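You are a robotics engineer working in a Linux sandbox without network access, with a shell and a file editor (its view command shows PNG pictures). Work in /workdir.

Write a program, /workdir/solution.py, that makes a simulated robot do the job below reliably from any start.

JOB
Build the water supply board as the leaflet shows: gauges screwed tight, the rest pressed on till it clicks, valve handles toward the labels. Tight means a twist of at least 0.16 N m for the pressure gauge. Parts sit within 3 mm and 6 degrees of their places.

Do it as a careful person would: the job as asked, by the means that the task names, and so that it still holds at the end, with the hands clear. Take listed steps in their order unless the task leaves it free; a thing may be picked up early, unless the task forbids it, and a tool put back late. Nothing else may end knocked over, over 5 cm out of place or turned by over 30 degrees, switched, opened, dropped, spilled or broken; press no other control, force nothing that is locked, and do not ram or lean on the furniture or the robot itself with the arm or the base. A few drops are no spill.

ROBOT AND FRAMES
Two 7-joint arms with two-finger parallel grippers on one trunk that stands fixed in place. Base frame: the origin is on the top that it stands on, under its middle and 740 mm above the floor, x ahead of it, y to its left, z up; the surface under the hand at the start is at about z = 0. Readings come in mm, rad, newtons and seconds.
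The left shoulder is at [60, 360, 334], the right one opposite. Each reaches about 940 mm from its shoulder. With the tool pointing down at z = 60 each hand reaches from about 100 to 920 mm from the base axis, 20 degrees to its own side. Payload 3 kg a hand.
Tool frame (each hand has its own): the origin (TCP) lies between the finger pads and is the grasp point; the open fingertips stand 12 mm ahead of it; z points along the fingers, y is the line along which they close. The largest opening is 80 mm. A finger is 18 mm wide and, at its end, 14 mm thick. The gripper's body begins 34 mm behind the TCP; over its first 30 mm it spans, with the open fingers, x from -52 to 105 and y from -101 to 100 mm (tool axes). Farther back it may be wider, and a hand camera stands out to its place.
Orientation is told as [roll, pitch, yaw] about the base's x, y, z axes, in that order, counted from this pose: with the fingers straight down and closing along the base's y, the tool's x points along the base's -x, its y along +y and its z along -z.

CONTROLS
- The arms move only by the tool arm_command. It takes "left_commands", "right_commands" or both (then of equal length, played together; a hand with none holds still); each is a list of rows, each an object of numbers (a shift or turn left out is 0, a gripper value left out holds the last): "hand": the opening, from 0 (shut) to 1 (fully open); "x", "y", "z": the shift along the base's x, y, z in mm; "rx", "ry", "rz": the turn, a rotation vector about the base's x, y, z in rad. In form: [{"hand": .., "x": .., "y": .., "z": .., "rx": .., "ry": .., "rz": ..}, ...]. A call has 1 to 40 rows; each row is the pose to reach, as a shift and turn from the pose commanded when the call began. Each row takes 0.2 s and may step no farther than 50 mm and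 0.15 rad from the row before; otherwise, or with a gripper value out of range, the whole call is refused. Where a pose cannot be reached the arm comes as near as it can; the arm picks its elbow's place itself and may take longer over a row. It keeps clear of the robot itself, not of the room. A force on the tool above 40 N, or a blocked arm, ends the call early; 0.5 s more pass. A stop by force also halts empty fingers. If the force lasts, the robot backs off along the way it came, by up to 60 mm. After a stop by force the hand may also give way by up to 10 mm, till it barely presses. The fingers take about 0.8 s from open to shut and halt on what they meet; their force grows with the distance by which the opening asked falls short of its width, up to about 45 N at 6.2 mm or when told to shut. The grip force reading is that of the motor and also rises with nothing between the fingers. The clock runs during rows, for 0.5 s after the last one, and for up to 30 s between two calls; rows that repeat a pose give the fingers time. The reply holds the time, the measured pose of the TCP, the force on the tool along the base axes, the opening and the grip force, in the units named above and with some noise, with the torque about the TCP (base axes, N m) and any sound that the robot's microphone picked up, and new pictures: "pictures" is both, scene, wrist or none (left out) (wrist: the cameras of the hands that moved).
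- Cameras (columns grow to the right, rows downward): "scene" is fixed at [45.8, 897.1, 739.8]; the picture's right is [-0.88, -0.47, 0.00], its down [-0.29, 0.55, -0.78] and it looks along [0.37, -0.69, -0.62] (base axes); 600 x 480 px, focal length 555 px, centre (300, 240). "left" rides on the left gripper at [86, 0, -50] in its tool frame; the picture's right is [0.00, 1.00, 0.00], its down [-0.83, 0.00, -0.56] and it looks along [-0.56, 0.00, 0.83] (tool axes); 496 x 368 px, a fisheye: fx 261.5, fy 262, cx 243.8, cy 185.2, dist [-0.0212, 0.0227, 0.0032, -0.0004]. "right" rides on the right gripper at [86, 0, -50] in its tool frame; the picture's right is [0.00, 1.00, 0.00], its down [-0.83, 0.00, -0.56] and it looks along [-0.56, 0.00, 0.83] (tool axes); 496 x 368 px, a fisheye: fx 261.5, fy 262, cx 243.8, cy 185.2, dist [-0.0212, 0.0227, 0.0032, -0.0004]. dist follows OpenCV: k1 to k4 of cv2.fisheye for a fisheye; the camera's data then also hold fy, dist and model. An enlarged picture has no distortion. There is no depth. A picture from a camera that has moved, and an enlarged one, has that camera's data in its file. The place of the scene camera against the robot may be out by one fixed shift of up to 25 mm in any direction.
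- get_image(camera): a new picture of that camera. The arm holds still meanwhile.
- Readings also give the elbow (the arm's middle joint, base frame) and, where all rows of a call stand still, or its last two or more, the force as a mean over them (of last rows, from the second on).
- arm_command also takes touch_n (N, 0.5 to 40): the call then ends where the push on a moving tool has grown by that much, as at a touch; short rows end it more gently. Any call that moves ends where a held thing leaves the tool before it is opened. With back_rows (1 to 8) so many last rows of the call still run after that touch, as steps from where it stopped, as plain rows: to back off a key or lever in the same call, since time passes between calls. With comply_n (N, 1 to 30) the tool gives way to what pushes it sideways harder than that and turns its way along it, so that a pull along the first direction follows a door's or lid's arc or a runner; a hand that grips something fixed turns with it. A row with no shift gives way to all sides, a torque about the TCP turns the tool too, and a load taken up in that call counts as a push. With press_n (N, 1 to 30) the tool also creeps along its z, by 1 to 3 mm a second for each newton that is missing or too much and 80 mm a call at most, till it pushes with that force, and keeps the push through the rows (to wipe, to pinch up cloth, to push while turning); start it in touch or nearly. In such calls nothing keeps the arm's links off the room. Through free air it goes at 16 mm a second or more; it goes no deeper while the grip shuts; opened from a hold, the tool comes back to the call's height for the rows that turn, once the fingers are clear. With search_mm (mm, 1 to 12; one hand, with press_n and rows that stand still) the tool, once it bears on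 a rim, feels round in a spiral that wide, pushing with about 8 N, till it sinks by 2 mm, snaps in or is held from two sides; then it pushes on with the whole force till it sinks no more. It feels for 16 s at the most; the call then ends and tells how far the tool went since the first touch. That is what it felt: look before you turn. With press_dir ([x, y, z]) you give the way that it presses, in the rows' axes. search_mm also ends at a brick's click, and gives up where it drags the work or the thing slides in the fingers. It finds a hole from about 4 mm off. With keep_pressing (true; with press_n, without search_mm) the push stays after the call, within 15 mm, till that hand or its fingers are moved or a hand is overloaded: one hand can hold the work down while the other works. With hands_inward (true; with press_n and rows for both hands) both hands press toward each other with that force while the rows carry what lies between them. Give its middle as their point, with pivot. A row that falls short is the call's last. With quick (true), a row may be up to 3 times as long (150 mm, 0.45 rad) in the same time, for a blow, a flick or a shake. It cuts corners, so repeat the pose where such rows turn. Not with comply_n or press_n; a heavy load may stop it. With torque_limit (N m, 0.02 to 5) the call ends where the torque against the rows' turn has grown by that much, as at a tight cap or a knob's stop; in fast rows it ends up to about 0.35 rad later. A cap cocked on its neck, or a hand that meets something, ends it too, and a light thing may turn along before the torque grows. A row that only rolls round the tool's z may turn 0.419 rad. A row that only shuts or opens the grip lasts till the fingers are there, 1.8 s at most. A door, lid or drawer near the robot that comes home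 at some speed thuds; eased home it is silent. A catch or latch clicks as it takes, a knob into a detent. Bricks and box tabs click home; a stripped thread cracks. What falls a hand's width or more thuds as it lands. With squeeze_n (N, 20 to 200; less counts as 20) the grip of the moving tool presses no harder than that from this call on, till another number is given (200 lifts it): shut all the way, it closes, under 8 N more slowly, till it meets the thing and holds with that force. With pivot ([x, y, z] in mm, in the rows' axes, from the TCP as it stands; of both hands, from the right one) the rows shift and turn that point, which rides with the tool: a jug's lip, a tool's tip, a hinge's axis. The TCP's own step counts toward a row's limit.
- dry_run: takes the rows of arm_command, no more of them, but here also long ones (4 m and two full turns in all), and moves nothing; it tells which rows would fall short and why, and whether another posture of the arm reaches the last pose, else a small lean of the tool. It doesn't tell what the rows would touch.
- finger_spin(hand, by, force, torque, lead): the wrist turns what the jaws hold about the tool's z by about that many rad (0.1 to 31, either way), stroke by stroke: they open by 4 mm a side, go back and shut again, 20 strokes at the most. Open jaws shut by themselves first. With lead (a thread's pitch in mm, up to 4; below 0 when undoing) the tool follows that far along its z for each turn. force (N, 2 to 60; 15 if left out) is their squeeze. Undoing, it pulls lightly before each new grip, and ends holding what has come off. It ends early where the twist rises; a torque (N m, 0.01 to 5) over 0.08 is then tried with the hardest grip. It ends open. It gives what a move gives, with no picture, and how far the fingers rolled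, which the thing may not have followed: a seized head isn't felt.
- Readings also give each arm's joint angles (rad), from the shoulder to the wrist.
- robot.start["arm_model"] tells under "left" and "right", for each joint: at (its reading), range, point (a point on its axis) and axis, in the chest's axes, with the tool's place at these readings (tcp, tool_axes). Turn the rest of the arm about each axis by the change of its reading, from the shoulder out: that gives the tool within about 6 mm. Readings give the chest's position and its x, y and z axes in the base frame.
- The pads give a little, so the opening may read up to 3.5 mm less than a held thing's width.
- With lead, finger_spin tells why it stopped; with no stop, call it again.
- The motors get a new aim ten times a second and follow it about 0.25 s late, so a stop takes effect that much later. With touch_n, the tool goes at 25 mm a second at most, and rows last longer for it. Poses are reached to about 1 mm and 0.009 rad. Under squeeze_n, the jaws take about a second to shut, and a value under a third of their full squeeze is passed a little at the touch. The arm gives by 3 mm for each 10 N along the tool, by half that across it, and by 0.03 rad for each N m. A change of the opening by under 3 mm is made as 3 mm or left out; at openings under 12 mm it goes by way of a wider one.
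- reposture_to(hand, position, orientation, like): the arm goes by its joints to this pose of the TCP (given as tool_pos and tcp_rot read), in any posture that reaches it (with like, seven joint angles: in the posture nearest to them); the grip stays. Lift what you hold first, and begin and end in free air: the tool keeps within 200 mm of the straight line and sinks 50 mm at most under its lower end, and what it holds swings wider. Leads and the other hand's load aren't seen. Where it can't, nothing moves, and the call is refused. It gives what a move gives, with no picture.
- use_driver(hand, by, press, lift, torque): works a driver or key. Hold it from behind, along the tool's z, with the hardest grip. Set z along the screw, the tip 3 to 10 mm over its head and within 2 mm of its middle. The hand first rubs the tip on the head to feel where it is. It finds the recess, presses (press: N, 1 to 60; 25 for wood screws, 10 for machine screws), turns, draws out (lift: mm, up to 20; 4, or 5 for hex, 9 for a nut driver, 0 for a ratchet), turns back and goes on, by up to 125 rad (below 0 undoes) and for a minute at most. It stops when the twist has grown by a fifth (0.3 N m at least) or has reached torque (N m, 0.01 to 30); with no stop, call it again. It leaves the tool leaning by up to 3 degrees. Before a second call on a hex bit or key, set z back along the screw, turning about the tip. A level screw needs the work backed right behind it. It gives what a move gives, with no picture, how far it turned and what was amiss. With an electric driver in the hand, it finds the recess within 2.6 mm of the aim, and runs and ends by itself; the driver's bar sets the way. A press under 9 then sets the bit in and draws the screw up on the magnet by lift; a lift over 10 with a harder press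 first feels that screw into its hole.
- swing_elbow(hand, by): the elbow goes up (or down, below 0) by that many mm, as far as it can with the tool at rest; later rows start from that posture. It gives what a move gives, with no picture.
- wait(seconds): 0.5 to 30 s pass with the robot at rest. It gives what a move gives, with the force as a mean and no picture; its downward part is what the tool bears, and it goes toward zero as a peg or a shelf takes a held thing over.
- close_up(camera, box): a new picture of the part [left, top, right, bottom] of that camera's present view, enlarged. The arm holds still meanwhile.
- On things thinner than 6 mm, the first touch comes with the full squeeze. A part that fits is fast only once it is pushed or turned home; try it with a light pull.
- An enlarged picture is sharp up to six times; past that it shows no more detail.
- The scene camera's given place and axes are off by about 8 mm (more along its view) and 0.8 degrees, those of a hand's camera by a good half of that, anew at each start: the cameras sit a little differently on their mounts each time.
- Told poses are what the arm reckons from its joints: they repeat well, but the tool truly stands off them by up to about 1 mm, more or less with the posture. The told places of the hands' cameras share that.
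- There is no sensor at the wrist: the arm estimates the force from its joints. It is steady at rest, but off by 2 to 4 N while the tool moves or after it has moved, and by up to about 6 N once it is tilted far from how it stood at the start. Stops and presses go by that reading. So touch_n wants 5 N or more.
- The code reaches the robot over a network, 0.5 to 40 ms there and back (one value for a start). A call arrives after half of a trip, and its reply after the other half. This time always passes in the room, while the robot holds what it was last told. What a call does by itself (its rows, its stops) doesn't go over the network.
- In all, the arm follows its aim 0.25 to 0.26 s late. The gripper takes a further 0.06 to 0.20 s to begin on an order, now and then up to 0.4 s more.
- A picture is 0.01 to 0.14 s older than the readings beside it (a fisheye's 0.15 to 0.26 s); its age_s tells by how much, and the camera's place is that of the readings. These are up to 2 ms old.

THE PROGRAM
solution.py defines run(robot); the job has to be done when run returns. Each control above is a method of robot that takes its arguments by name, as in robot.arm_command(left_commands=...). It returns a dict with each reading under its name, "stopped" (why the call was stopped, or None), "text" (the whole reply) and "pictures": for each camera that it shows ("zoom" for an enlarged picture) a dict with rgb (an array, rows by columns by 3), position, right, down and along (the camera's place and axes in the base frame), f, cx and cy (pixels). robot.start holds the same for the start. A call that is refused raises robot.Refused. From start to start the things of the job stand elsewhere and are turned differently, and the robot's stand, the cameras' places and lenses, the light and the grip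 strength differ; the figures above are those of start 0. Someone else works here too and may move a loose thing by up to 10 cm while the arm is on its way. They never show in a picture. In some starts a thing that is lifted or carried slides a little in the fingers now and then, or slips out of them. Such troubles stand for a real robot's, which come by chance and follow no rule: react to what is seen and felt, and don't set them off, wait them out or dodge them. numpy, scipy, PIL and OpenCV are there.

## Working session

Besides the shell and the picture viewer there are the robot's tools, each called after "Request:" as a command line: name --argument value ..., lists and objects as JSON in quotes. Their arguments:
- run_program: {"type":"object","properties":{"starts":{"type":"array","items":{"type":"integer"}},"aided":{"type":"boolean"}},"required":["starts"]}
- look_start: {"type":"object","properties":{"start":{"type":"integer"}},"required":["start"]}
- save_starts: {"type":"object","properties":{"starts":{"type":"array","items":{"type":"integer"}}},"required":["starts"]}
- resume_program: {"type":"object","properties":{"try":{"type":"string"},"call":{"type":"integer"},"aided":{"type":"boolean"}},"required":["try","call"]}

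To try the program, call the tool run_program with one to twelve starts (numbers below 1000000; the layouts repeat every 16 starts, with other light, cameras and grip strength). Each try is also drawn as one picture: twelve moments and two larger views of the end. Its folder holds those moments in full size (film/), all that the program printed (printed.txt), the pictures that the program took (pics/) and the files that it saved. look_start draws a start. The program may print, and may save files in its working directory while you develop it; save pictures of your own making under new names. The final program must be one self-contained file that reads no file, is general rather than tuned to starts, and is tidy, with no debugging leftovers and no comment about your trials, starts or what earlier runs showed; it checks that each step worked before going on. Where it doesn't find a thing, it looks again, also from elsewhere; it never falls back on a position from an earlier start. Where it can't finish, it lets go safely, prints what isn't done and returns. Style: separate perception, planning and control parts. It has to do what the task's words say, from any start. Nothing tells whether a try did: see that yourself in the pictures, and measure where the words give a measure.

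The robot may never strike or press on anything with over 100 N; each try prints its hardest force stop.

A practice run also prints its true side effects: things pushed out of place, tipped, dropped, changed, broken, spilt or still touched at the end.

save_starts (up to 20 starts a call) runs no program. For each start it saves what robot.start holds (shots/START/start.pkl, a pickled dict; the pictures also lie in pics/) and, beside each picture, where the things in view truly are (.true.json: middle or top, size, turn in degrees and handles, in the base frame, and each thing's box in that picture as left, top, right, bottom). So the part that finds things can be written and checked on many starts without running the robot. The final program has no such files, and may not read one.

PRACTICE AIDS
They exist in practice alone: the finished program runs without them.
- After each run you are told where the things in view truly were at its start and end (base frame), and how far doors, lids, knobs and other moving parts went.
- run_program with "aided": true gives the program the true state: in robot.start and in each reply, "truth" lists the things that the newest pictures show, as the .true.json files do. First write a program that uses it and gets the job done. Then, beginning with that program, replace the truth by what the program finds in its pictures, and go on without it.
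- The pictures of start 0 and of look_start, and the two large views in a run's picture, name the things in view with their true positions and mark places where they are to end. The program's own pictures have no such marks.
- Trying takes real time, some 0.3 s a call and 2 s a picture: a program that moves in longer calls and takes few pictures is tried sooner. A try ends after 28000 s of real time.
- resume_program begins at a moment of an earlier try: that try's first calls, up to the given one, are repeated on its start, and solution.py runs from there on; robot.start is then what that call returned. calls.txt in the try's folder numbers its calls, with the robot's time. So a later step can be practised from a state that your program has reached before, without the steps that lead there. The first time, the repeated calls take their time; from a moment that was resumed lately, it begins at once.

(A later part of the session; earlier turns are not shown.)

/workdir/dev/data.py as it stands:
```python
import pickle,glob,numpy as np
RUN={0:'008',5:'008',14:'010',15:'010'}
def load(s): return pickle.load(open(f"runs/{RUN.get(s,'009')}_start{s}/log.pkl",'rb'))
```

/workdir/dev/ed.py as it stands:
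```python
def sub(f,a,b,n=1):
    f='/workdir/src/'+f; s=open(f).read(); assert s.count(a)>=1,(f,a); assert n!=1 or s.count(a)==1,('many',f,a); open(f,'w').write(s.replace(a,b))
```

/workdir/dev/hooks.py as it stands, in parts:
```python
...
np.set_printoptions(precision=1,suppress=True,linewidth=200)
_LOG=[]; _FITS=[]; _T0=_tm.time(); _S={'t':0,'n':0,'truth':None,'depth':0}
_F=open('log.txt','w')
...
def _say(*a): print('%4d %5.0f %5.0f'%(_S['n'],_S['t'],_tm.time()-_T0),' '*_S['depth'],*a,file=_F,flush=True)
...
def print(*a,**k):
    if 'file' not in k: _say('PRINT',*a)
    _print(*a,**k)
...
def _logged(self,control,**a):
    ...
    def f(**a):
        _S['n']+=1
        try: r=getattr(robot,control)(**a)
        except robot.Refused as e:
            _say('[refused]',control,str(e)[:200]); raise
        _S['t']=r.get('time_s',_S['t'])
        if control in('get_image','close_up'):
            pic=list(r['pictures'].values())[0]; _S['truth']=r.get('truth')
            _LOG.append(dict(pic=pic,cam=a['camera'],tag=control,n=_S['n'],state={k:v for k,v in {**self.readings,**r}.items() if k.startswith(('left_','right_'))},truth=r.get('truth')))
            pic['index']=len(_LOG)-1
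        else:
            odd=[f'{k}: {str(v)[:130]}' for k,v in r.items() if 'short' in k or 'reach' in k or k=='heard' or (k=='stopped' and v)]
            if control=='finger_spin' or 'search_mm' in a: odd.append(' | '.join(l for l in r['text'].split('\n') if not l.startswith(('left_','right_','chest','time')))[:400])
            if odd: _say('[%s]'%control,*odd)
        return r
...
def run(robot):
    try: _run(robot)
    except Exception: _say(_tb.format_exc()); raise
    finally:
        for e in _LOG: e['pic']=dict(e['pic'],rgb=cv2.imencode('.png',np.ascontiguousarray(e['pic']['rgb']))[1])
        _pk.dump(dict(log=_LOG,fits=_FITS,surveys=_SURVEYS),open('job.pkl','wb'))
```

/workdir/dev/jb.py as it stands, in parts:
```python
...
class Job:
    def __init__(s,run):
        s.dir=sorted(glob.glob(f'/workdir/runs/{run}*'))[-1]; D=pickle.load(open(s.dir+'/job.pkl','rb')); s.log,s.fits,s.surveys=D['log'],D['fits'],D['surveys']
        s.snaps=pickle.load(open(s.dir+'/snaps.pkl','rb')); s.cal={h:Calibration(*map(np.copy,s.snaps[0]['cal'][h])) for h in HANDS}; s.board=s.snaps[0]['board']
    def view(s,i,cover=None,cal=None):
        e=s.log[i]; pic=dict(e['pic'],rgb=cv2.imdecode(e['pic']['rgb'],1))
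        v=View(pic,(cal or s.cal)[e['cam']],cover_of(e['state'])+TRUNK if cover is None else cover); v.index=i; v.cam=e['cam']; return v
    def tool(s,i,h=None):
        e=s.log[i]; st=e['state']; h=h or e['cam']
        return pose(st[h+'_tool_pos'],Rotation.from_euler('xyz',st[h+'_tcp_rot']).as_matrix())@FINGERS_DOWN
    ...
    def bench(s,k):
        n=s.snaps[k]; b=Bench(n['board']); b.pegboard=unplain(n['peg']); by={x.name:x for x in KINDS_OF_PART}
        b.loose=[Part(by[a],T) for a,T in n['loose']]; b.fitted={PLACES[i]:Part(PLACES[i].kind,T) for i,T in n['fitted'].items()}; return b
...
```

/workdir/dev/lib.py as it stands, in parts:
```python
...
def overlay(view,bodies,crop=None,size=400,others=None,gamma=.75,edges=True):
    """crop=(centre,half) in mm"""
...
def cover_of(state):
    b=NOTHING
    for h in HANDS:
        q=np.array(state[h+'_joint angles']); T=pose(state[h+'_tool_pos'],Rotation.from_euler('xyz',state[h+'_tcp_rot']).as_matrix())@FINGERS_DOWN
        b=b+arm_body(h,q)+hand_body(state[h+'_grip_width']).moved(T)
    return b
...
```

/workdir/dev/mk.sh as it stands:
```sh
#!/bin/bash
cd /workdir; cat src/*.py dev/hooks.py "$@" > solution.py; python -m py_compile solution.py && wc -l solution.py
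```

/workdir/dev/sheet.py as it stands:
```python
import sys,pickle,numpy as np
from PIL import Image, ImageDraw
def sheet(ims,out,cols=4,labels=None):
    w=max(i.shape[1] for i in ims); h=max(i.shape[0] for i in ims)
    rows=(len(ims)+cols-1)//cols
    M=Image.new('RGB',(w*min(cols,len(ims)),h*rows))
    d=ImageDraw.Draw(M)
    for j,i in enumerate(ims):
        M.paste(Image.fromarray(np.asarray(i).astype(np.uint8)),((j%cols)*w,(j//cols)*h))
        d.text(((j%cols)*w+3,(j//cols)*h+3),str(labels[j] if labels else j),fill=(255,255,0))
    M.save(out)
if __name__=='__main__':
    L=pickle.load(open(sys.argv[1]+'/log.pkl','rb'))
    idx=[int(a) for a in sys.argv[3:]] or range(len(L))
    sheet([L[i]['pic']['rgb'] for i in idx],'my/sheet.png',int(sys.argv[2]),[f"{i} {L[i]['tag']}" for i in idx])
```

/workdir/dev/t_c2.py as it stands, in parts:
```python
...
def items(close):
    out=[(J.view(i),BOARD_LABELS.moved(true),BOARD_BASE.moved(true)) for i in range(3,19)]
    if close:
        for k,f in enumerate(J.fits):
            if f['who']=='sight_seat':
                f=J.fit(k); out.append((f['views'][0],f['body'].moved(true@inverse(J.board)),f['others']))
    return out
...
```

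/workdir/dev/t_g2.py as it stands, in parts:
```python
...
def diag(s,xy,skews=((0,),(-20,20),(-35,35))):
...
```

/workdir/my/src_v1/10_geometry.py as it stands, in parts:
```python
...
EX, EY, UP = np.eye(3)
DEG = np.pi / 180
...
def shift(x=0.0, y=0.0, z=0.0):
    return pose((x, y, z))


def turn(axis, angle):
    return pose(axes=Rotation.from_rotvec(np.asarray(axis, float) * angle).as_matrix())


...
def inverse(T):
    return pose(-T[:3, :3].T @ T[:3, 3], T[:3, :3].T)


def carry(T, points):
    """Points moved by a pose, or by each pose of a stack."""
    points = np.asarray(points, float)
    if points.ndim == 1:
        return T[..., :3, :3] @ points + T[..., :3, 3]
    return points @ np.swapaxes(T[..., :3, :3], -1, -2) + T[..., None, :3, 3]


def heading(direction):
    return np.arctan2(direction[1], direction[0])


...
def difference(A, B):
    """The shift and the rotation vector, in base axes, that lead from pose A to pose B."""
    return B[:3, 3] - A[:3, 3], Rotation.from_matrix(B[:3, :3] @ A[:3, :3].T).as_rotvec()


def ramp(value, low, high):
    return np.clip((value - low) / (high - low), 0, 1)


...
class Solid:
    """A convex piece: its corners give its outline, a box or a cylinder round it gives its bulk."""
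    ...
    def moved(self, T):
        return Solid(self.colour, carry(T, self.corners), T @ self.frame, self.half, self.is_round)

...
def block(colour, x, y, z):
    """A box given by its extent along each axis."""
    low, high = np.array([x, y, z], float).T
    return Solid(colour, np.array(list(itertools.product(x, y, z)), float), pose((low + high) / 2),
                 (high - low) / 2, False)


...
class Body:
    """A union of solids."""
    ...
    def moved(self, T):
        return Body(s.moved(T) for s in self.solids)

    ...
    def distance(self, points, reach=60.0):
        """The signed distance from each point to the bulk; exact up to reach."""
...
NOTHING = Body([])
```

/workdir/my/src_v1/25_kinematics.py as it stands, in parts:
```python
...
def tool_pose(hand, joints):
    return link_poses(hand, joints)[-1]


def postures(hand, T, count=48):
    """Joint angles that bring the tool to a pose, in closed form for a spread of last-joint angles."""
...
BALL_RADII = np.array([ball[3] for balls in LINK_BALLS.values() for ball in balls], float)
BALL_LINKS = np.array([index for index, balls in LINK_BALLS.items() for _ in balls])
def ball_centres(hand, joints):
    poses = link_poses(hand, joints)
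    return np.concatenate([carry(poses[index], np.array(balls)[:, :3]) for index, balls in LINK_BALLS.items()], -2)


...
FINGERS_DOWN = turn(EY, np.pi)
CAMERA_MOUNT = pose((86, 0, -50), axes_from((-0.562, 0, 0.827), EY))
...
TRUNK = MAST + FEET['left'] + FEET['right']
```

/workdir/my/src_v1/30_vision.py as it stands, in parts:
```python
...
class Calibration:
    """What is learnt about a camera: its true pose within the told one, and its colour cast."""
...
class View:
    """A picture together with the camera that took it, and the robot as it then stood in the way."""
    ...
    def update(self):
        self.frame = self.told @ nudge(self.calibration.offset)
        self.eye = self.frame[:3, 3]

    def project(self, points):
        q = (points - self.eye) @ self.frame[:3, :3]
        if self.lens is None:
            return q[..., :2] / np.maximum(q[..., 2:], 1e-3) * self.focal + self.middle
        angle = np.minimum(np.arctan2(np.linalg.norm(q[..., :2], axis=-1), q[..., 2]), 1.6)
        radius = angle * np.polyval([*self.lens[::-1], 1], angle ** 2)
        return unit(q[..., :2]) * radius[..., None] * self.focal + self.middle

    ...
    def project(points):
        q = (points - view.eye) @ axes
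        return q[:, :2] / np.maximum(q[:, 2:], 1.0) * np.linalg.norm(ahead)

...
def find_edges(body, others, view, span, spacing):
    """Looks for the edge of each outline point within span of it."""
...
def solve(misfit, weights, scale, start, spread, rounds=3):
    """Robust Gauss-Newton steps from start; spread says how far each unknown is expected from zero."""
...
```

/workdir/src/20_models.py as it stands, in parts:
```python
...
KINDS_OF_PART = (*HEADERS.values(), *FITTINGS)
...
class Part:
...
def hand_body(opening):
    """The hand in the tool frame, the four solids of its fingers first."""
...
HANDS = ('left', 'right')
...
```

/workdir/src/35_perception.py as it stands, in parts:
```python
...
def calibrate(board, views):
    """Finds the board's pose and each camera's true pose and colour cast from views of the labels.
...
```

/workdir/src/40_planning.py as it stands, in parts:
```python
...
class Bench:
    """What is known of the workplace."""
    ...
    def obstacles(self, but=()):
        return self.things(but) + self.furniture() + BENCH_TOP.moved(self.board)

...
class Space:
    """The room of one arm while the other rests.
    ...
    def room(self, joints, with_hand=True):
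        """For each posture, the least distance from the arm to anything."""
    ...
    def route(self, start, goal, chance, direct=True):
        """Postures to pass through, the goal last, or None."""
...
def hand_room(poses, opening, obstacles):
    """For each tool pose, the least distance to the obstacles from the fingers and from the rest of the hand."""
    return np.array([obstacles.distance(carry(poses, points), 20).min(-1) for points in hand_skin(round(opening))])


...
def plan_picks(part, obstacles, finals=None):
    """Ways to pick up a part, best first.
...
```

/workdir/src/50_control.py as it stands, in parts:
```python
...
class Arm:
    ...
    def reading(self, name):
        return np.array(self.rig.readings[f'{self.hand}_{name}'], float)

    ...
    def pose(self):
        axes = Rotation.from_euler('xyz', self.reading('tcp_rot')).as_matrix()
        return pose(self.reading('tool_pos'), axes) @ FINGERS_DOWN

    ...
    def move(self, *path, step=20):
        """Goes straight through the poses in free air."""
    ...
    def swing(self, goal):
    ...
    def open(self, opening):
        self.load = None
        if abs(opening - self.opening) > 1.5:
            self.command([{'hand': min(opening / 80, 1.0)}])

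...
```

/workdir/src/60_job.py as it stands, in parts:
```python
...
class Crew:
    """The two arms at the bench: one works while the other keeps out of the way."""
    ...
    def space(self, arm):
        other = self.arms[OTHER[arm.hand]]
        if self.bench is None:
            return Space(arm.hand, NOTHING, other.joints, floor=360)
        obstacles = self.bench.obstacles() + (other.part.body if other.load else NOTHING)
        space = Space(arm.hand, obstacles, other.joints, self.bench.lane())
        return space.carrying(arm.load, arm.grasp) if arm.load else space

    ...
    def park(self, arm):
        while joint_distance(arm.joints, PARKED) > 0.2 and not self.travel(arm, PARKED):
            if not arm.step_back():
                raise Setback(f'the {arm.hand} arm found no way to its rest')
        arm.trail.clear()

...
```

```bash
cd /workdir; sed -n '9,12p;224,228p' runs/026_start4/calls.txt | cut -c1-260; cat > dev/t_c3.py <<'EOF'
exec(open('/workdir/dev/jb.py').read())
J=Job('026')
print(J.log[3]['pic'].keys())
for h in HANDS:
    R=[]
    for i,e in enumerate(J.log):
        if e['cam']!=h: continue
        v=J.view(i,NOTHING); T=J.tool(i)@CAMERA_MOUNT; q=np.array(e['state'][h+'_joint angles']); F=tool_pose(h,q)
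        R.append(np.r_[i,e['n'],(v.told-T)[:3,3],difference(T,v.told)[1]/DEG,(J.tool(i)-F)[:3,3],difference(F,J.tool(i))[1]/DEG,(inverse(T)@v.told)[:3,3]])
    R=np.array(R); print(h,'mean',R.mean(0)[2:],'\n   sd',R.std(0)[2:]); print(R[8:22,:14])
EOF
export OMP_NUM_THREADS=1 OPENBLAS_NUM_THREADS=1; python dev/t_c3.py; cat runs/026_start4/pics/$(ls runs/026_start4/pics | grep json | sed -n 8p) | head -c 900
```

```text
9 12.5 s reposture_to
10 12.6 s close_up
11 14.0 s reposture_to
12 14.0 s close_up
224 296.4 s dry_run
225 297.9 s arm_command
226 297.9 s get_image
227 299.1 s arm_command
228 300.0 s arm_command
dict_keys(['position', 'right', 'down', 'along', 'f', 'cx', 'cy', 'age_s', 'rgb', 'index'])
left mean [-0.57 -0.14  0.45 -0.04  0.03  0.01  0.03 -0.02  0.27  0.01 -0.01 -0.01 -0.    0.03 -0.45] 
   sd [0.25 0.24 0.22 0.04 0.05 0.05 0.38 0.32 0.37 0.06 0.06 0.06 0.49 0.43 0.31]
[[ 9.   23.   -0.52 -0.23  0.62 -0.02  0.03  0.02 -0.18  0.14 -0.22  0.04  0.01  0.04]
 [10.   25.   -0.62  0.17  0.46 -0.12  0.04 -0.04  0.38  0.01  0.62  0.06 -0.05  0.  ]
 [19.   50.   -0.2   0.25  0.24 -0.08  0.07  0.11 -0.17 -0.31  0.07  0.06  0.01 -0.05]
 [20.   55.   -0.45 -0.24  0.31 -0.02  0.07  0.01 -0.33  0.06 -0.1  -0.09  0.04  0.12]
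 [21.   56.   -0.55 -0.24  0.31 -0.02  0.06 -0.02 -0.33  0.06 -0.1  -0.09  0.04  0.12]
 [22.   59.   -0.89 -0.19  0.2  -0.06 -0.01 -0.01  0.06 -0.13  0.21  0.08  0.07 -0.08]
 [23.   60.   -0.79 -0.09  0.2  -0.09 -0.03  0.05  0.06 -0.13  0.21  0.08  0.07 -0.08]
 [24.   62.   -0.81 -0.16  0.62 -0.03  0.03 -0.02  0.25  0.37  0.9   0.03 -0.14  0.11]
 [25.   63.   -0.91 -0.16  0.82 -0.02 -0.   -0.03  0.25  0.37  0.9   0.03 -0.14  0.11]
 [26.   69.   -0.57  0.16  0.5  -0.11  0.04  0.01  0.2   0.    0.89  0.07 -0.04  0.05]
 [27.   70.   -0.57  0.06  0.5  -0.11  0.03  0.04  0.2   0.    0.89  0.07 -0.04  0.05]
 [28.   72.   -0.26 -0.44  0.52  0.03 -0.06  0.06 -0.   -0.17 -0.   -0.03  0.05 -0.  ]
 [29.   73.   -0.36 -0.34  0.32  0.01 -0.09  0.07 -0.   -0.17 -0.   -0.03  0.05 -0.  ]
 [30.   77.   -0.3  -0.11  0.39 -0.04  0.08 -0.   -0.38 -0.34  0.6   0.02 -0.05 -0.03]]
right mean [ 0.31  0.36  0.07 -0.02  0.03  0.01  0.02  0.02  0.21 -0.    0.01 -0.    0.02  0.   -0.12] 
   sd [0.25 0.22 0.18 0.04 0.04 0.04 0.42 0.35 0.36 0.05 0.06 0.07 0.43 0.34 0.26]
[[ 18.    45.     0.22   0.42   0.41   0.02   0.03  -0.    -0.1    0.19   0.08  -0.06   0.02   0.05]
 [ 51.   140.     0.16   0.32   0.12   0.02   0.    -0.02   0.13   0.41   0.    -0.04   0.05  -0.  ]
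 [ 52.   141.    -0.04   0.12   0.32   0.03  -0.02  -0.03   0.13   0.41   0.    -0.04   0.05  -0.  ]
 [ 53.   145.     0.12   0.27   0.1    0.01   0.02  -0.07  -0.35  -0.21  -0.15  -0.02   0.02  -0.01]
 [ 54.   147.     0.3    0.38  -0.09   0.01  -0.01   0.05   0.01   0.13  -0.18   0.01   0.16  -0.05]
 [ 55.   148.     0.3    0.28  -0.29   0.03   0.04   0.05   0.01   0.13  -0.18   0.01   0.16  -0.05]
 [ 56.   153.     0.54   0.71   0.16  -0.01   0.03   0.06  -0.19  -0.35  -0.04  -0.04   0.03  -0.02]
 [ 57.   155.     0.77   0.66   0.17  -0.03   0.11   0.06  -0.72  -0.17   0.06   0.    -0.02  -0.19]
 [ 58.   156.     0.87   0.66   0.17  -0.02   0.13   0.03  -0.72  -0.17   0.06   0.    -0.02  -0.19]
 [ 59.   157.     0.97   0.76   0.17  -0.02   0.15   0.01  -0.72  -0.17   0.06   0.    -0.02  -0.19]
 [ 60.   159.     0.66   0.62   0.06  -0.06  -0.02  -0.01  -0.08  -0.06   0.41   0.03   0.06   0.06]
 [ 61.   164.     0.6    0.3    0.11   0.05   0.05  -0.01   0.49   0.02   0.44  -0.07  -0.08   0.04]
 [ 62.   167.     0.3    0.11   0.22  -0.03   0.05  -0.04  -0.13   0.76  -0.59  -0.01   0.02   0.14]
 [ 63.   168.     0.4   -0.19   0.32  -0.     0.01  -0.08  -0.13   0.76  -0.59  -0.01   0.02   0.14]]
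{"position": [232.2, 32.2, 218.4], "right": [0.3401, 0.9404, -0.0025], "down": [0.8954, -0.323, 0.3066], "along": [0.2875, -0.1065, -0.9519], "f": 349.2, "cx": 247.3, "cy": 246.1, "age_s": 0.226}
```

```bash
cd /workdir; cat > dev/t_c4.py <<'EOF'
exec(open('/workdir/dev/jb.py').read())
J=Job('026'); ims=[]
for i in (2,1,75,111,131,153):
    e=J.log[i]; v=J.view(i,NOTHING); T=J.tool(i); v.told=T@CAMERA_MOUNT; v.update(); w=e['state'][e['cam']+'_grip_width']
    b=Body(Solid('black',s.corners,s.frame,s.half,False) for s in hand_body(w).solids[0:4:2]).moved(T)
    ims.append(overlay(v,[b],(T[:3,3],w/2+25),520)); print(i,e['cam'],w)
sheet(ims,'my/c1.png',3)
EOF
export OMP_NUM_THREADS=1 OPENBLAS_NUM_THREADS=1; python dev/t_c4.py
```

```text
2 left 80.0
1 right 80.0
75 right 15.7
111 right 23.4
131 right 47.4
153 left 46.7
```

View /workdir/my/c1.png

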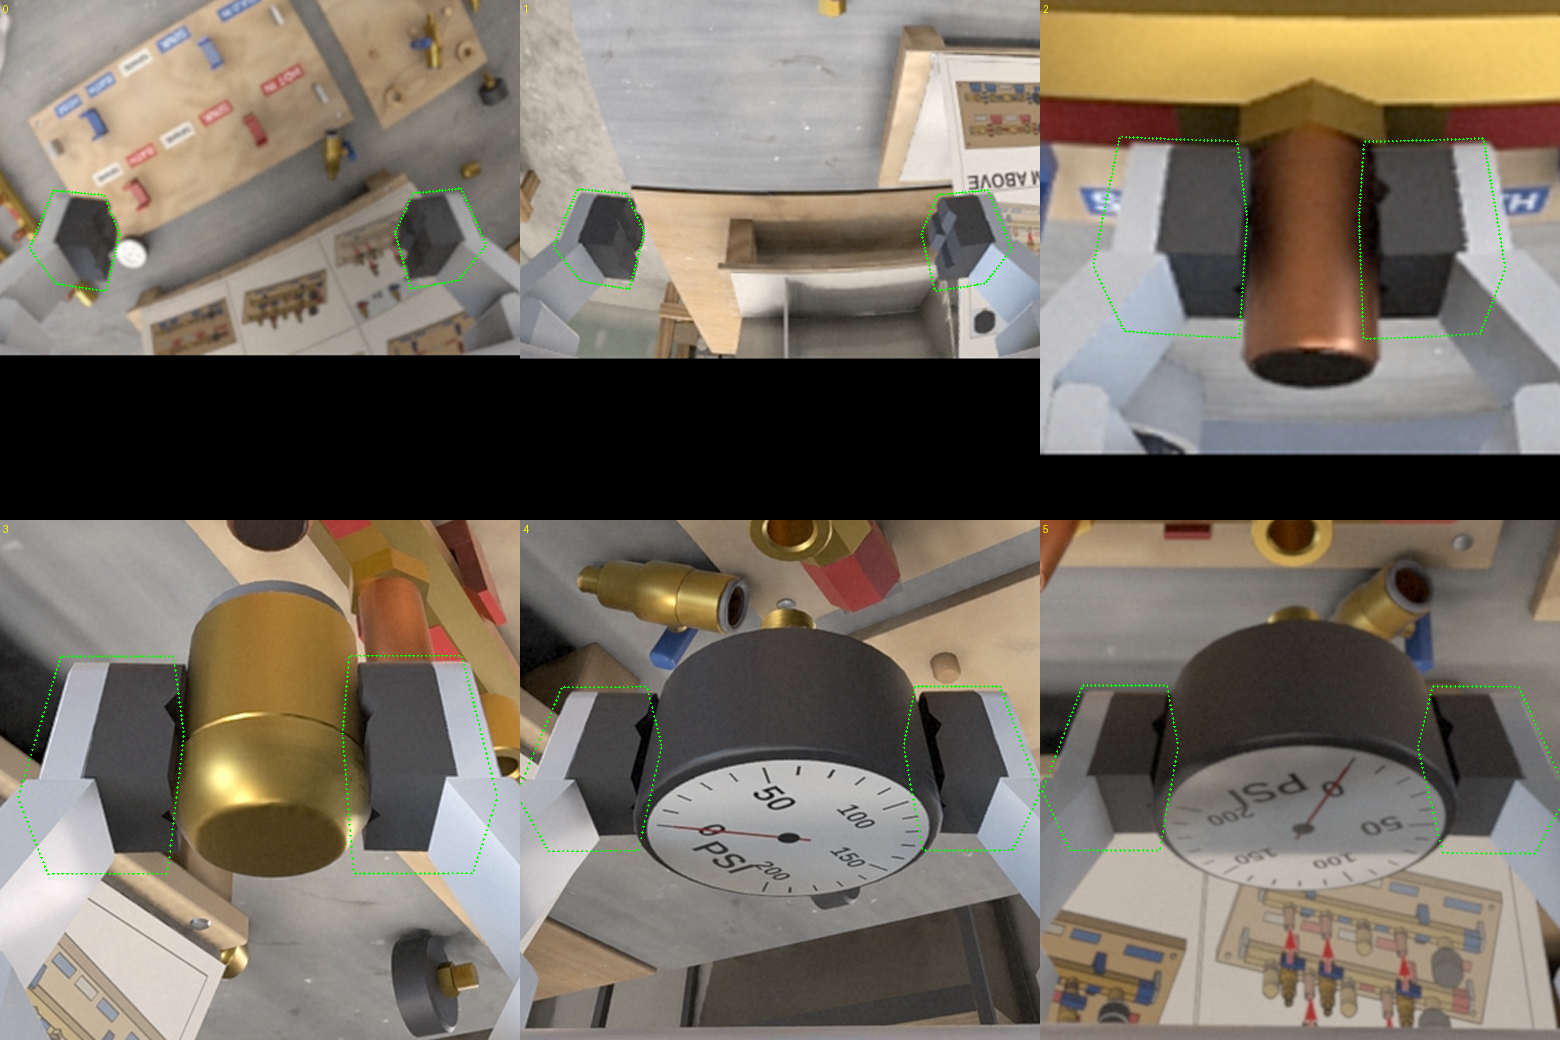

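```bash
cd /workdir; cat > dev/t_c5.py <<'EOF'
exec(open('/workdir/dev/lib.py').read()); exec(open('/workdir/dev/sv.py').read())
def load_cal(s):
    for g in sorted(glob.glob(f'/workdir/runs/0*_start{s}/log.pkl'))[::-1]:
        D=pickle.load(open(g,'rb'))
        if isinstance(D,dict) and 'tiles' in D: break
    cal={h:Calibration() for h in HANDS}; V=[]
    for e in D['log'][:D['n']]:
        if e['tag']!='close_up': continue
        v=View(e['pic'],cal[e['cam']],cover_of(e['state'])+TRUNK); st=e['state']; h=v.cam=e['cam']
        v.tool=pose(st[h+'_tool_pos'],Rotation.from_euler('xyz',st[h+'_tcp_rot']).as_matrix())@FINGERS_DOWN; v.told0=v.told; v.told=v.tool@CAMERA_MOUNT; v.update(); v.opening=st[h+'_grip_width']; V.append(v)
    return D['board'],cal,V
def pads(p,w): return Body(block('black',(p[0]-p[1],p[0]+p[1]),sorted((s*(w/2+p[2]),s*(w/2+p[3]))),(p[4],p[5])) for s in (1,-1))
if __name__=='__main__':
  out=[]
  for s in range(16):
    B,cal,V=load_cal(s); B2,sc=calibrate(B,V)
    print(s,B2[:3,3],round(heading(B2[:3,0])/DEG,2),np.round(np.mean(sc),3),flush=True)
    for v in V: v.cover=NOTHING
    out.append((B2,[(v.rgb,v.told,v.tool,v.focal,v.middle,v.cam,v.opening) for v in V],{h:(c.offset,c.cast) for h,c in cal.items()}))
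  pickle.dump(out,open('my/calviews.pkl','wb'))
EOF
export OMP_NUM_THREADS=1 OPENBLAS_NUM_THREADS=1; time python dev/t_c5.py
```

```text
0 [329.97  -4.98   1.3 ] -0.03 0.913
1 [ 329.86 -104.56   -0.7 ] -0.04 0.899
2 [ 279.91 -154.64    0.37] -0.07 0.908
3 [ 329.83 -105.03    0.66] 0.22 0.879
4 [ 330.15 -105.16   -0.24] -0.17 0.862
5 [329.67  95.59   0.04] -0.02 0.868
6 [ 329.89 -104.91    0.75] 0.04 0.874
7 [329.98  -5.12   1.07] 0.06 0.928
8 [330.36  45.29   0.42] 0.05 0.923
9 [ 330.2  -104.15   -0.85] -0.04 0.926
10 [ 280.17 -155.01    0.09] -0.2 0.947
11 [329.21  -4.93  -0.33] -0.19 0.939
12 [329.69  94.9    0.91] -0.2 0.903
13 [ 330.07 -105.23   -0.72] 0.04 0.908
14 [ 330.   -104.7    -0.38] -0.25 0.952
15 [330.42 -55.07   0.83] -0.18 0.876
real	0m39.247s
user	0m34.232s
sys	0m2.851s
```

```bash
cd /workdir; cat > dev/t_c6.py <<'EOF'
__name__='x'; exec(open('/workdir/dev/t_c5.py').read())
def mk(rec,cal):
    rgb,told,tool,f,m,cam,w=rec
    v=View(dict(rgb=rgb,right=told[:3,0],down=told[:3,1],along=told[:3,2],position=told[:3,3],f=f[0],fy=f[1],cx=m[0]+.5,cy=m[1]+.5),cal[cam]); v.tool,v.cam,v.opening=tool,cam,w; return v
def each():
    for B,recs,c in pickle.load(open('my/calviews.pkl','rb')):
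        cal={h:Calibration(*c[h]) for h in HANDS}; yield B,cal,[mk(r,cal) for r in recs]
if len(sys.argv)>1:
  # mean picture of the pad region in tool coordinates, front face plane x=+8.5 and by projection
  ims=[]
  for k,(B,cal,V) in enumerate(each()):
    if k in (0,5,10):
      for v in (V[0],V[9]):
        for s in (1,-1): ims.append(overlay(v,[pads((0,8.5,1,10.5,-6,12),v.opening).moved(v.tool)],(carry(v.tool,(0,s*46,2)),20),380))
  sheet(ims,'my/c1.png',4)
EOF
export OMP_NUM_THREADS=1 OPENBLAS_NUM_THREADS=1; python dev/t_c6.py 1
```

```text
(no output)
```

View /workdir/my/c1.png

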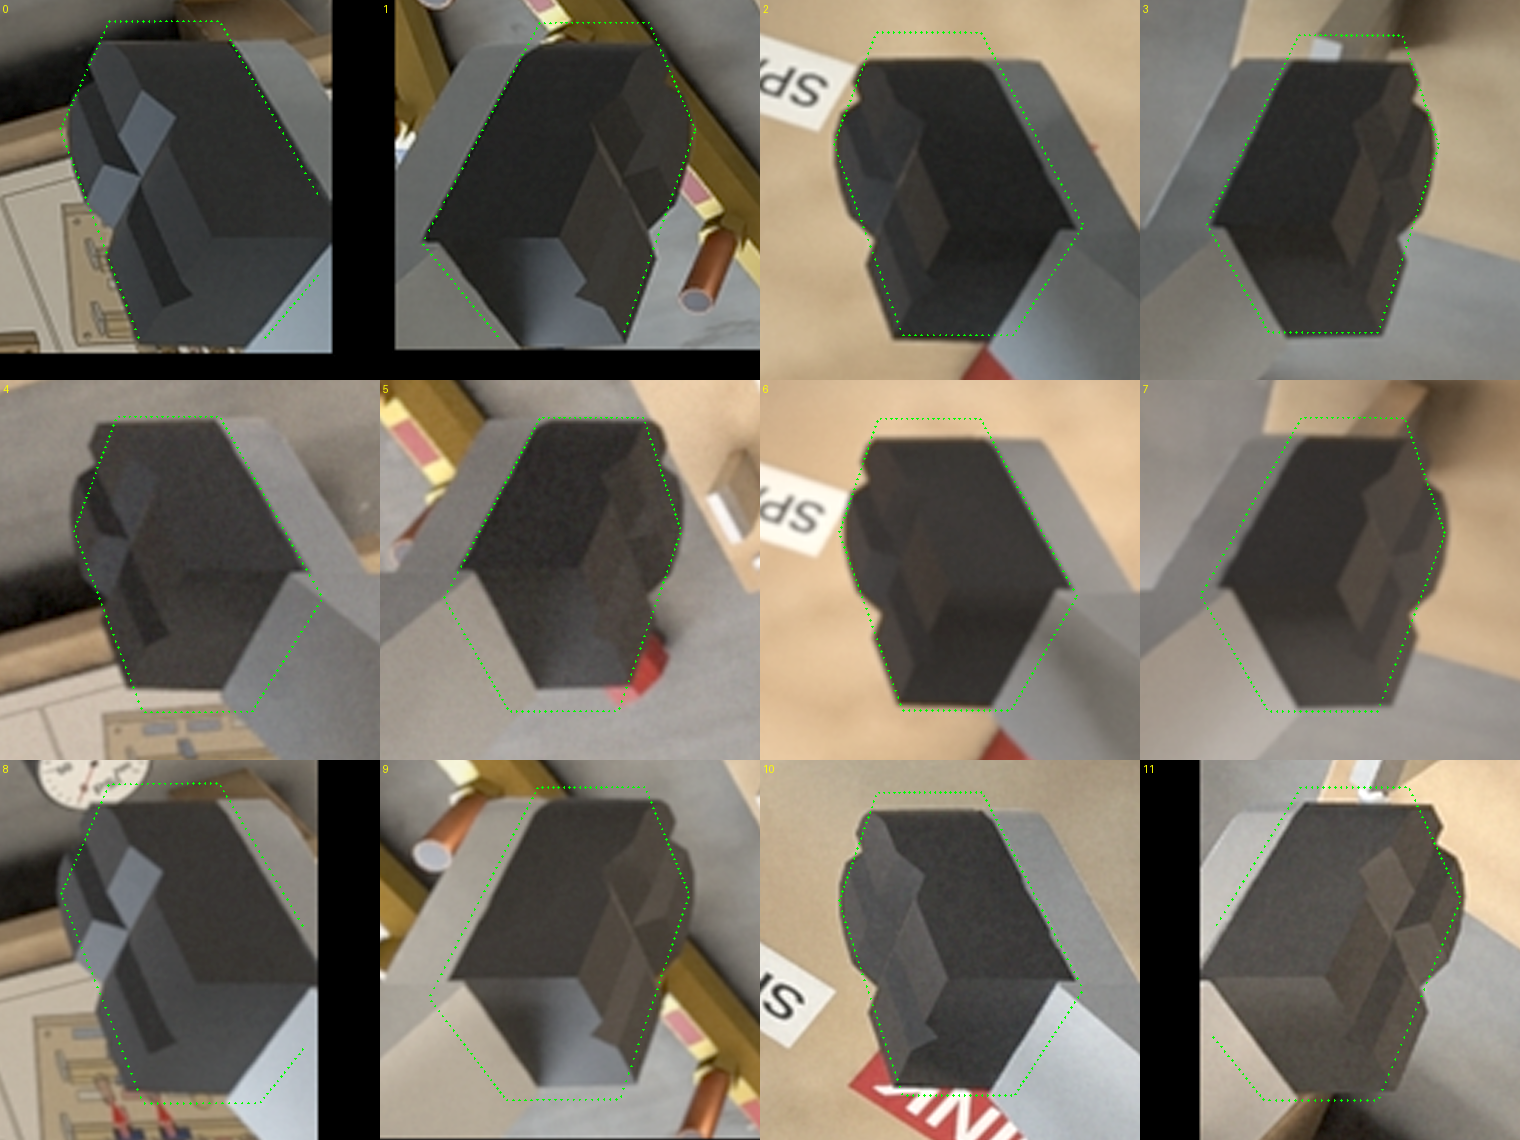

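```bash
cd /workdir; cat > dev/t_c7.py <<'EOF'
sys_argv=[]; import sys; sys.argv=sys.argv[:1]; exec(open('/workdir/dev/t_c6.py').read())
D=list(each()); p=np.array((0,8.5,1,10.,-5,11.)); cams=[(k,h) for k in range(16) for h in HANDS]; t=np.zeros((32,3))
for span in (3,2.5,2,1.5,1.2,1.2):
    rows=[];res=[];W=[]
    for c,(k,h) in enumerate(cams):
        for v in [v for v in D[k][2] if v.cam==h][::2]:
            T=v.tool@pose(t[c]); e=find_edges(pads(p,v.opening).moved(T),NOTHING,v,span,1.0)
            L=carry(inverse(T),e.points); sg=np.sign(L[:,1]); u=np.c_[(L[:,0]-p[0])/p[1],(abs(L[:,1])-v.opening/2-p[2])/(p[3]-p[2]),(L[:,2]-p[4])/(p[5]-p[4])]
            def m(x):
                q=p+x[:6]; P=np.c_[q[0]+q[1]*u[:,0],sg*(v.opening/2+q[2]+(q[3]-q[2])*u[:,1]),q[4]+(q[5]-q[4])*u[:,2]]+x[6:]
                return ((v.project(carry(T,P))-e.pixels)*e.normals).sum(1)
            r=m(np.zeros(9)); Jm=np.stack([(m(np.eye(9)[j]*.01)-r)/.01 for j in range(9)],1)
            A=np.zeros((len(r),6+96)); A[:,:6]=Jm[:,:6]; A[:,6+3*c:9+3*c]=Jm[:,6:]; rows.append(A); res.append(r); W.append(ramp(e.strength,.1,.6)/(1+(r/max(.3,span/4))**2))
    A=np.concatenate(rows); r=np.concatenate(res); w=np.concatenate(W)/.09/6
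    pri=np.r_[[1/.5**2,1/1**2,1/3**2,1/3**2,1/3**2,1/3**2],np.full(96,1/1.0**2)]; cur=np.r_[p-(0,8.5,1,10,-5,11),t.ravel()]
    dx=-np.linalg.solve(A.T*w@A+np.diag(pri),A.T@(w*r)+pri*cur); p=p+dx[:6]; t=t+dx[6:].reshape(-1,3)
    print(p,t.mean(0),t.std(0),'good',np.mean(abs(r)<.4).round(2))
print(t.T)
ims=[]
for c in (0,1,10,11,20,21):
    k,h=cams[c]; v=[v for v in D[k][2] if v.cam==h][1]
    for s in (1,-1): ims.append(overlay(v,[pads(p,v.opening).moved(v.tool@pose(t[c]))],(carry(v.tool,(0,s*46,2)),20),260))
sheet(ims,'my/c1.png',6)
EOF
export OMP_NUM_THREADS=1 OPENBLAS_NUM_THREADS=1; python dev/t_c7.py
```

```text
[-0.07  8.44  0.46  9.88 -4.8  10.73] [-0.01  0.11 -0.  ] [0.41 0.36 0.49] good 0.33
[-0.04  8.52  0.3   9.82 -4.75 10.53] [-0.    0.13 -0.  ] [0.49 0.44 0.63] good 0.55
[-0.03  8.6   0.26  9.79 -4.71 10.41] [-0.    0.14 -0.  ] [0.52 0.47 0.68] good 0.61
[-0.02  8.67  0.27  9.77 -4.67 10.31] [-0.    0.14 -0.  ] [0.53 0.48 0.71] good 0.64
[-0.02  8.74  0.3   9.74 -4.65 10.22] [-0.    0.14 -0.  ] [0.53 0.48 0.72] good 0.66
[-0.02  8.8   0.32  9.71 -4.64 10.16] [-0.    0.14 -0.  ] [0.53 0.49 0.73] good 0.66
[[ 1.23 -0.05 -0.09 -0.51  0.65  0.25 -0.55  0.14 -0.73  0.92  0.42 -0.24  0.7  -0.15  0.06  0.9  -1.03 -0.46 -0.16 -0.43 -0.39 -0.23  0.19  0.45 -0.05  0.29
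  -0.31 -0.13 -0.2  -0.72  0.74 -0.55]
 [ 0.09 -0.24 -0.04  0.59 -0.32  0.63  0.25  0.6  -0.16  0.96 -0.15  0.39 -0.35  0.38 -1.1   0.39  0.73  0.49  0.19  0.33  0.1   0.2  -0.55  1.06  0.01  0.01
  -0.69 -0.49  0.46  0.04 -0.2   0.92]
 [-1.21 -0.98  1.06  0.54  0.08  0.15 -1.11 -0.53 -0.73  0.89  1.05 -0.09 -0.45 -1.02 -0.37 -1.09 -0.72 -0.74  0.73  0.92  0.47  0.08  0.45  1.02 -0.58 -0.29
   0.95  0.81  0.31  0.57  0.04 -0.27]]
```

View /workdir/my/c1.png

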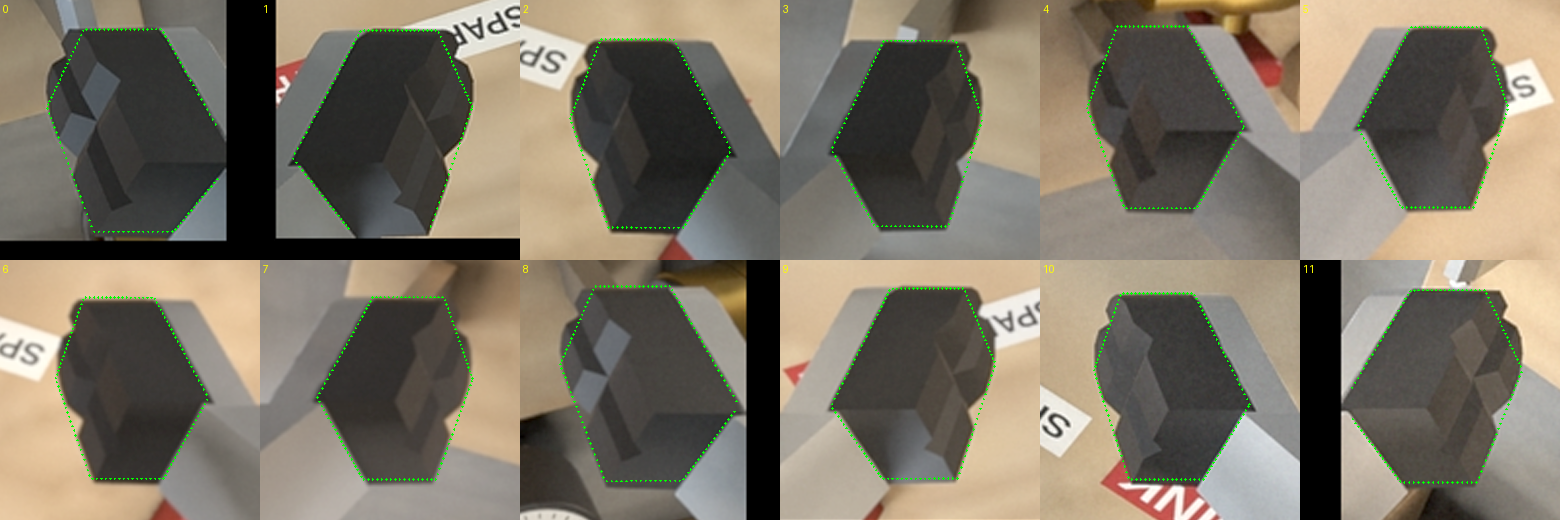

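```bash
cd /workdir; grep -E "^14(6[0-9]|7[0-2]) " runs/026_start4/log.txt | cut -c1-250; sed -n '1458,1472p' runs/026_start4/calls.txt | tr '\n' ';'; echo; grep -E "^14(85|98)" runs/026_start4/log.txt | cut -c1-300; cat > dev/t_r1.py <<'EOF'
exec(open('/workdir/dev/jb.py').read())
J=Job('026'); k=[i for i,n in enumerate(J.snaps) if n['n']==1449][0]; b=J.bench(k)
part=b.loose[0]; print(part.kind.name,part.centre,part.pose[:3,2])
e=[e for e in J.log if e['n']<=1460][-1]; print(e['n'],{k:v for k,v in e['state'].items() if 'joint' in k})
part.pose=pose(np.array([207,370,15])-part.centre)@part.pose
import itertools
for pk in itertools.islice(plan_picks(part,b.obstacles([part])),8):
    sp=Space(pk.hand,b.obstacles()); q=pk.way.posture; C=ball_centres(pk.hand,q)
    d=np.linalg.norm(C[:,None]-sp.other,axis=-1)-BALL_RADII[:,None]-BALL_RADII; i,j=np.unravel_index(d.argmin(),d.shape); t=sp.tall.distance(C,200)-BALL_RADII
    print(pk.hand,[T[:3,3].round() for T in pk.way.poses[::2]],pk.way.poses[0][:3,2],q,round(pk.way.cost,1),'other',d.min().round(),BALL_LINKS[i],BALL_LINKS[j],'tall',t.min().round(),BALL_LINKS[t.argmin()],C[t.argmin()].round())
EOF
export OMP_NUM_THREADS=1 OPENBLAS_NUM_THREADS=1; python dev/t_r1.py
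```

```text
1460  2288  2212    = <blue valve [207, 370, 15] t94> err[-0.8  0.2  0.1] tilt 94/94 c0.67
1460  2288  2212    pick_up
1460  2288  2217    make_room <blue valve [207, 370, 15] t94>
1460  2288  2218     pick_up
1467  2310  2232      [reposture_to] stopped: stopped (right hand): the force on the tool passed its limit at 44 N (the readings are from after the stop); the commanded pose is
1467  2310  2232     pick_up !! the right arm was stopped: stopped (right hand): the force on the tool passed its limit at 44 N (the readings are from after the stop); the commanded pose is now the measured one
1467  2310  2232  PRINT Setback: the right arm was stopped: stopped (right hand): the force on the tool passed its limit at 44 N (the readings are from after the stop); the commanded pose is now the measured one.
1467  2310  2232  fit blue valve on stub 4 of the blue header
1467  2310  2232   fetch blue valve on stub 4 of the blue header
1467  2310  2238    examine <blue valve [207, 370, 15] t94> left
1458 2465.5 s reposture_to;1459 2465.5 s dry_run;1460 2468.4 s reposture_to;1461 2470.2 s reposture_to;1462 2471.9 s reposture_to;1463 2473.3 s reposture_to;1464 2473.3 s dry_run;1465 2475.9 s reposture_to;1466 2477.6 s reposture_to;1467 2479.2 s reposture_to;1468 2481.0 s reposture_to;1469 2482.7 s reposture_to;1470 2484.3 s reposture_to;1471 2485.9 s reposture_to;1472 2488.0 s arm_command;
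1485  2350  2273      [dry_run] left hand would fall short: row 2, 3, 4, 5, 6, 7, 8 (row 2: the arm would meet the robot's body; short by 7.0 mm and 0.0 rad; no clear posture reaches the las
1498  2372  2288      [dry_run] right hand would fall short: row 4, 5, 6 (row 4: the arm would meet the robot's body; short by 21.0 mm and 0.0 rad; no clear posture reaches the last pose from
blue valve [206.   369.54  15.06] [ 0.47 -0.88 -0.07]
1460 {'left_joint angles': [0.541, -0.532, -0.595, 2.972, -0.197, 1.114, 1.571], 'right_joint angles': [0.442, -0.291, -1.293, 1.901, 0.01, 1.438, -0.005]}
left [array([195., 192., 123.]), array([194., 365.,  33.])] [-0.25 -0.06 -0.97] [ 0.96  0.12 -0.39  2.7  -2.71 -0.56  0.67] 10.6 other 385.0 5 2 tall 77.0 8 [246. 125. 167.]
right [array([195., 362., 142.]), array([194., 365.,  33.])] [-0.35 -0.12 -0.93] [ 0.74  1.36  1.24  1.01 -0.84  1.5  -2.01] 5.3 other 40.0 7 2 tall 18.0 8 [185. 351. 210.]
right [array([314., 352., 128.]), array([225., 352.,  18.])] [-0.14  0.29 -0.95] [ 0.35  1.38  1.29  1.43 -1.23  1.01 -3.53] 6.6 other 135.0 8 2 tall 86.0 8 [255. 290. 204.]
left [array([345., 472., 108.]), array([225., 352.,  18.])] [-0.14  0.29 -0.95] [ 0.86  0.58 -1.14  2.44 -2.75 -0.55  1.49] 11.9 other 477.0 3 2 tall 130.0 5 [395. 371. 438.]
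right [array([196., 362., 142.]), array([194., 365.,  32.])] [-0.46 -0.18 -0.87] [ 0.98  1.21  0.7   0.8  -0.22  1.55 -2.25] 4.6 other 39.0 5 2 tall 23.0 5 [219. 328. 374.]
left [array([286., 363., 142.]), array([195., 365.,  32.])] [-0.55 -0.23 -0.8 ] [ 0.99 -0.5  -1.25  2.84 -0.3   1.15  0.67] 6.9 other 496.0 2 2 tall 130.0 5 [239. 479. 483.]
left [array([195., 192., 123.]), array([194., 365.,  33.])] [-0.25 -0.06 -0.97] [ 0.96  0.12 -0.39  2.7  -2.71 -0.56  0.67] 10.6 other 385.0 5 2 tall 77.0 8 [246. 125. 167.]
right [array([314., 352., 128.]), array([225., 352.,  18.])] [-0.14  0.29 -0.95] [ 0.94  0.81  0.32  1.51  0.04  0.63 -0.96] 3.2 other 93.0 5 2 tall 69.0 3 [162. -97. 506.]
```

```bash
cd /workdir; python - <<'EOF'
exec(open('/workdir/dev/ed.py').read())
import re
s=open('dev/hooks.py').read()
s=s.replace("""        _S['n']+=1
        try: r=getattr(robot,control)(**a)
        except robot.Refused as e:
            _say('[refused]',control,str(e)[:200]); raise
""","""        try: r=getattr(robot,control)(**a)
        except robot.Refused as e:
            _CALLS.append((_S['n'],control,a,None)); _say('[refused]',control,str(e)[:200]); raise
        _S['n']+=1; _CALLS.append((_S['n'],control,a,{k:v for k,v in r.items() if k not in('pictures','text','truth')}))
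""").replace("_LOG=[];","_LOG=[]; _CALLS=[];").replace("dict(log=_LOG,fits","dict(log=_LOG,calls=_CALLS,fits")
open('dev/hooks.py','w').write(s)
s=open('dev/jb.py').read().replace("s.log,s.fits,s.surveys=D['log'],D['fits'],D['surveys']","s.log,s.fits,s.surveys,s.calls=D['log'],D['fits'],D['surveys'],D.get('calls')")
open('dev/jb.py','w').write(s)
EOF
cat > dev/r2.py <<'EOF'
def _run(robot):
    crew=Crew(robot); snaps=_pk.load(open('/workdir/runs/026_start4/snaps.pkl','rb')); n=snaps[0]
    for arm in crew.arms.values(): arm.move(shift(z=max(0.0, 430 - arm.pose[2, 3])) @ arm.pose)
    b=crew.bench=Bench(n['board']); by={x.name:x for x in KINDS_OF_PART}; b.loose=[Part(by[a],T) for a,T in n['loose']]
    for arm in crew.arms.values(): crew.park(arm); arm.open(36)
    rng=np.random.default_rng(1); out=[]
    for i in range(700):
        hand=HANDS[i%2]; arm=crew.arms[hand]
        for _ in range(100):
            c=[(60,360),(60,-360),(0,0)][rng.integers(3)]; a=rng.uniform(-2,2); r=rng.uniform(100,260)-(30 if c==(0,0) else 0)
            P=np.array([c[0]+r*np.cos(a),c[1]+r*np.sin(a),rng.uniform(15,70)]); d=P[:2]-c; lean=rng.uniform(0,.8); az=heading(d)+rng.normal(0,.8)
            T=pose(P)@turn(np.cross(UP,(np.cos(az),np.sin(az),0)),lean)@turn(UP,rng.uniform(-np.pi,np.pi))@FINGERS_DOWN
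            q=postures(hand,T); sp=Space(hand,NOTHING,floor=0)
            if len(q) and sp.room(q,False).max()>5 and -3<hand_room(T,36,TRUNK).min(): break
        else: continue
        row=dict(zip(('x','y','z','rx','ry','rz'),np.concatenate(difference(arm.pose,T)).tolist()))
        try: r=robot.dry_run(**{hand+'_commands':[row]})
        except robot.Refused as e: _say(e); continue
        out.append((hand,T,r['text']))
    _pk.dump(out,open('dry.pkl','wb')); _say('dry done',len(out))
    arm=crew.arms['right']; arm.open(24)
    for goal in ([0.74,1.36,1.24,1.01,-0.84,1.5,-2.01],[0.98,1.21,0.7,0.8,-0.22,1.55,-2.25]):
        goal=np.array(goal); route=crew.space(arm).route(arm.joints,goal,arm.chance); _say(route)
        try:
            for q in route: _say(arm.swing(q),arm.joints,q,arm.reading('force'))
        except Setback as e: _say(e,arm.joints,arm.pose[:3,3],arm.reading('force'))
        robot.get_image(camera='scene'); robot.get_image(camera='right'); robot.get_image(camera='left')
        crew.park(arm)
EOF
dev/mk.sh dev/r2.py
```

```text
2339 solution.py
```

Request:
run_program --starts '[4]' --aided true

```text
start 4: the program ran to its end; ended at 61 s after 733 calls; force stops 0; side effects: none; picture: runs/027_start4/film.png
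truly, at the start (base frame, mm): cold water header middle [259.0, -560.0, 32.0], turned 19.0 degrees; hot water header middle [344.0, -418.0, 32.0], turned 6.0 degrees; pressure gauge middle [516.0, 312.0, 24.0], turned -89.0 degrees; pressure gauge middle [457.0, -265.0, 22.0], turned 36.0 degrees; cold ball valve middle [407.0, 246.0, 24.0], turned 76.0 degrees; cold ball valve middle [208.0, 370.0, 15.0], turned -165.0 degrees; cold ball valve middle [477.0, 57.0, 19.0], turned -17.0 degrees; hot ball valve middle [372.0, 358.0, 17.0], turned -120.0 degrees; hot ball valve middle [313.0, 288.0, 24.0], turned -69.0 degrees; brass end stop middle [621.0, 230.0, 12.0], turned 74.0 degrees; brass end stop middle [89.0, 0.0, 12.0], turned -41.0 degrees; leaflet middle [637.0, -92.0, 193.0], turned -92.0 degrees; fitting pegboard middle [352.0, 234.0, 10.0], turned -91.0 degrees; panel schedule middle [991.0, 115.0, 233.0], turned 90.0 degrees
truly, at the end (base frame, mm): cold water header middle [259.0, -560.0, 32.0], turned 19.0 degrees; hot water header middle [344.0, -418.0, 32.0], turned 6.0 degrees; pressure gauge middle [516.0, 312.0, 24.0], turned -89.0 degrees; pressure gauge middle [457.0, -265.0, 22.0], turned 36.0 degrees; cold ball valve middle [407.0, 246.0, 24.0], turned 76.0 degrees; cold ball valve middle [208.0, 370.0, 15.0], turned -165.0 degrees; cold ball valve middle [477.0, 57.0, 19.0], turned -17.0 degrees; hot ball valve middle [372.0, 358.0, 17.0], turned -120.0 degrees; hot ball valve middle [313.0, 288.0, 24.0], turned -69.0 degrees; brass end stop middle [621.0, 230.0, 12.0], turned 74.0 degrees; brass end stop middle [89.0, 0.0, 12.0], turned -41.0 degrees
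```

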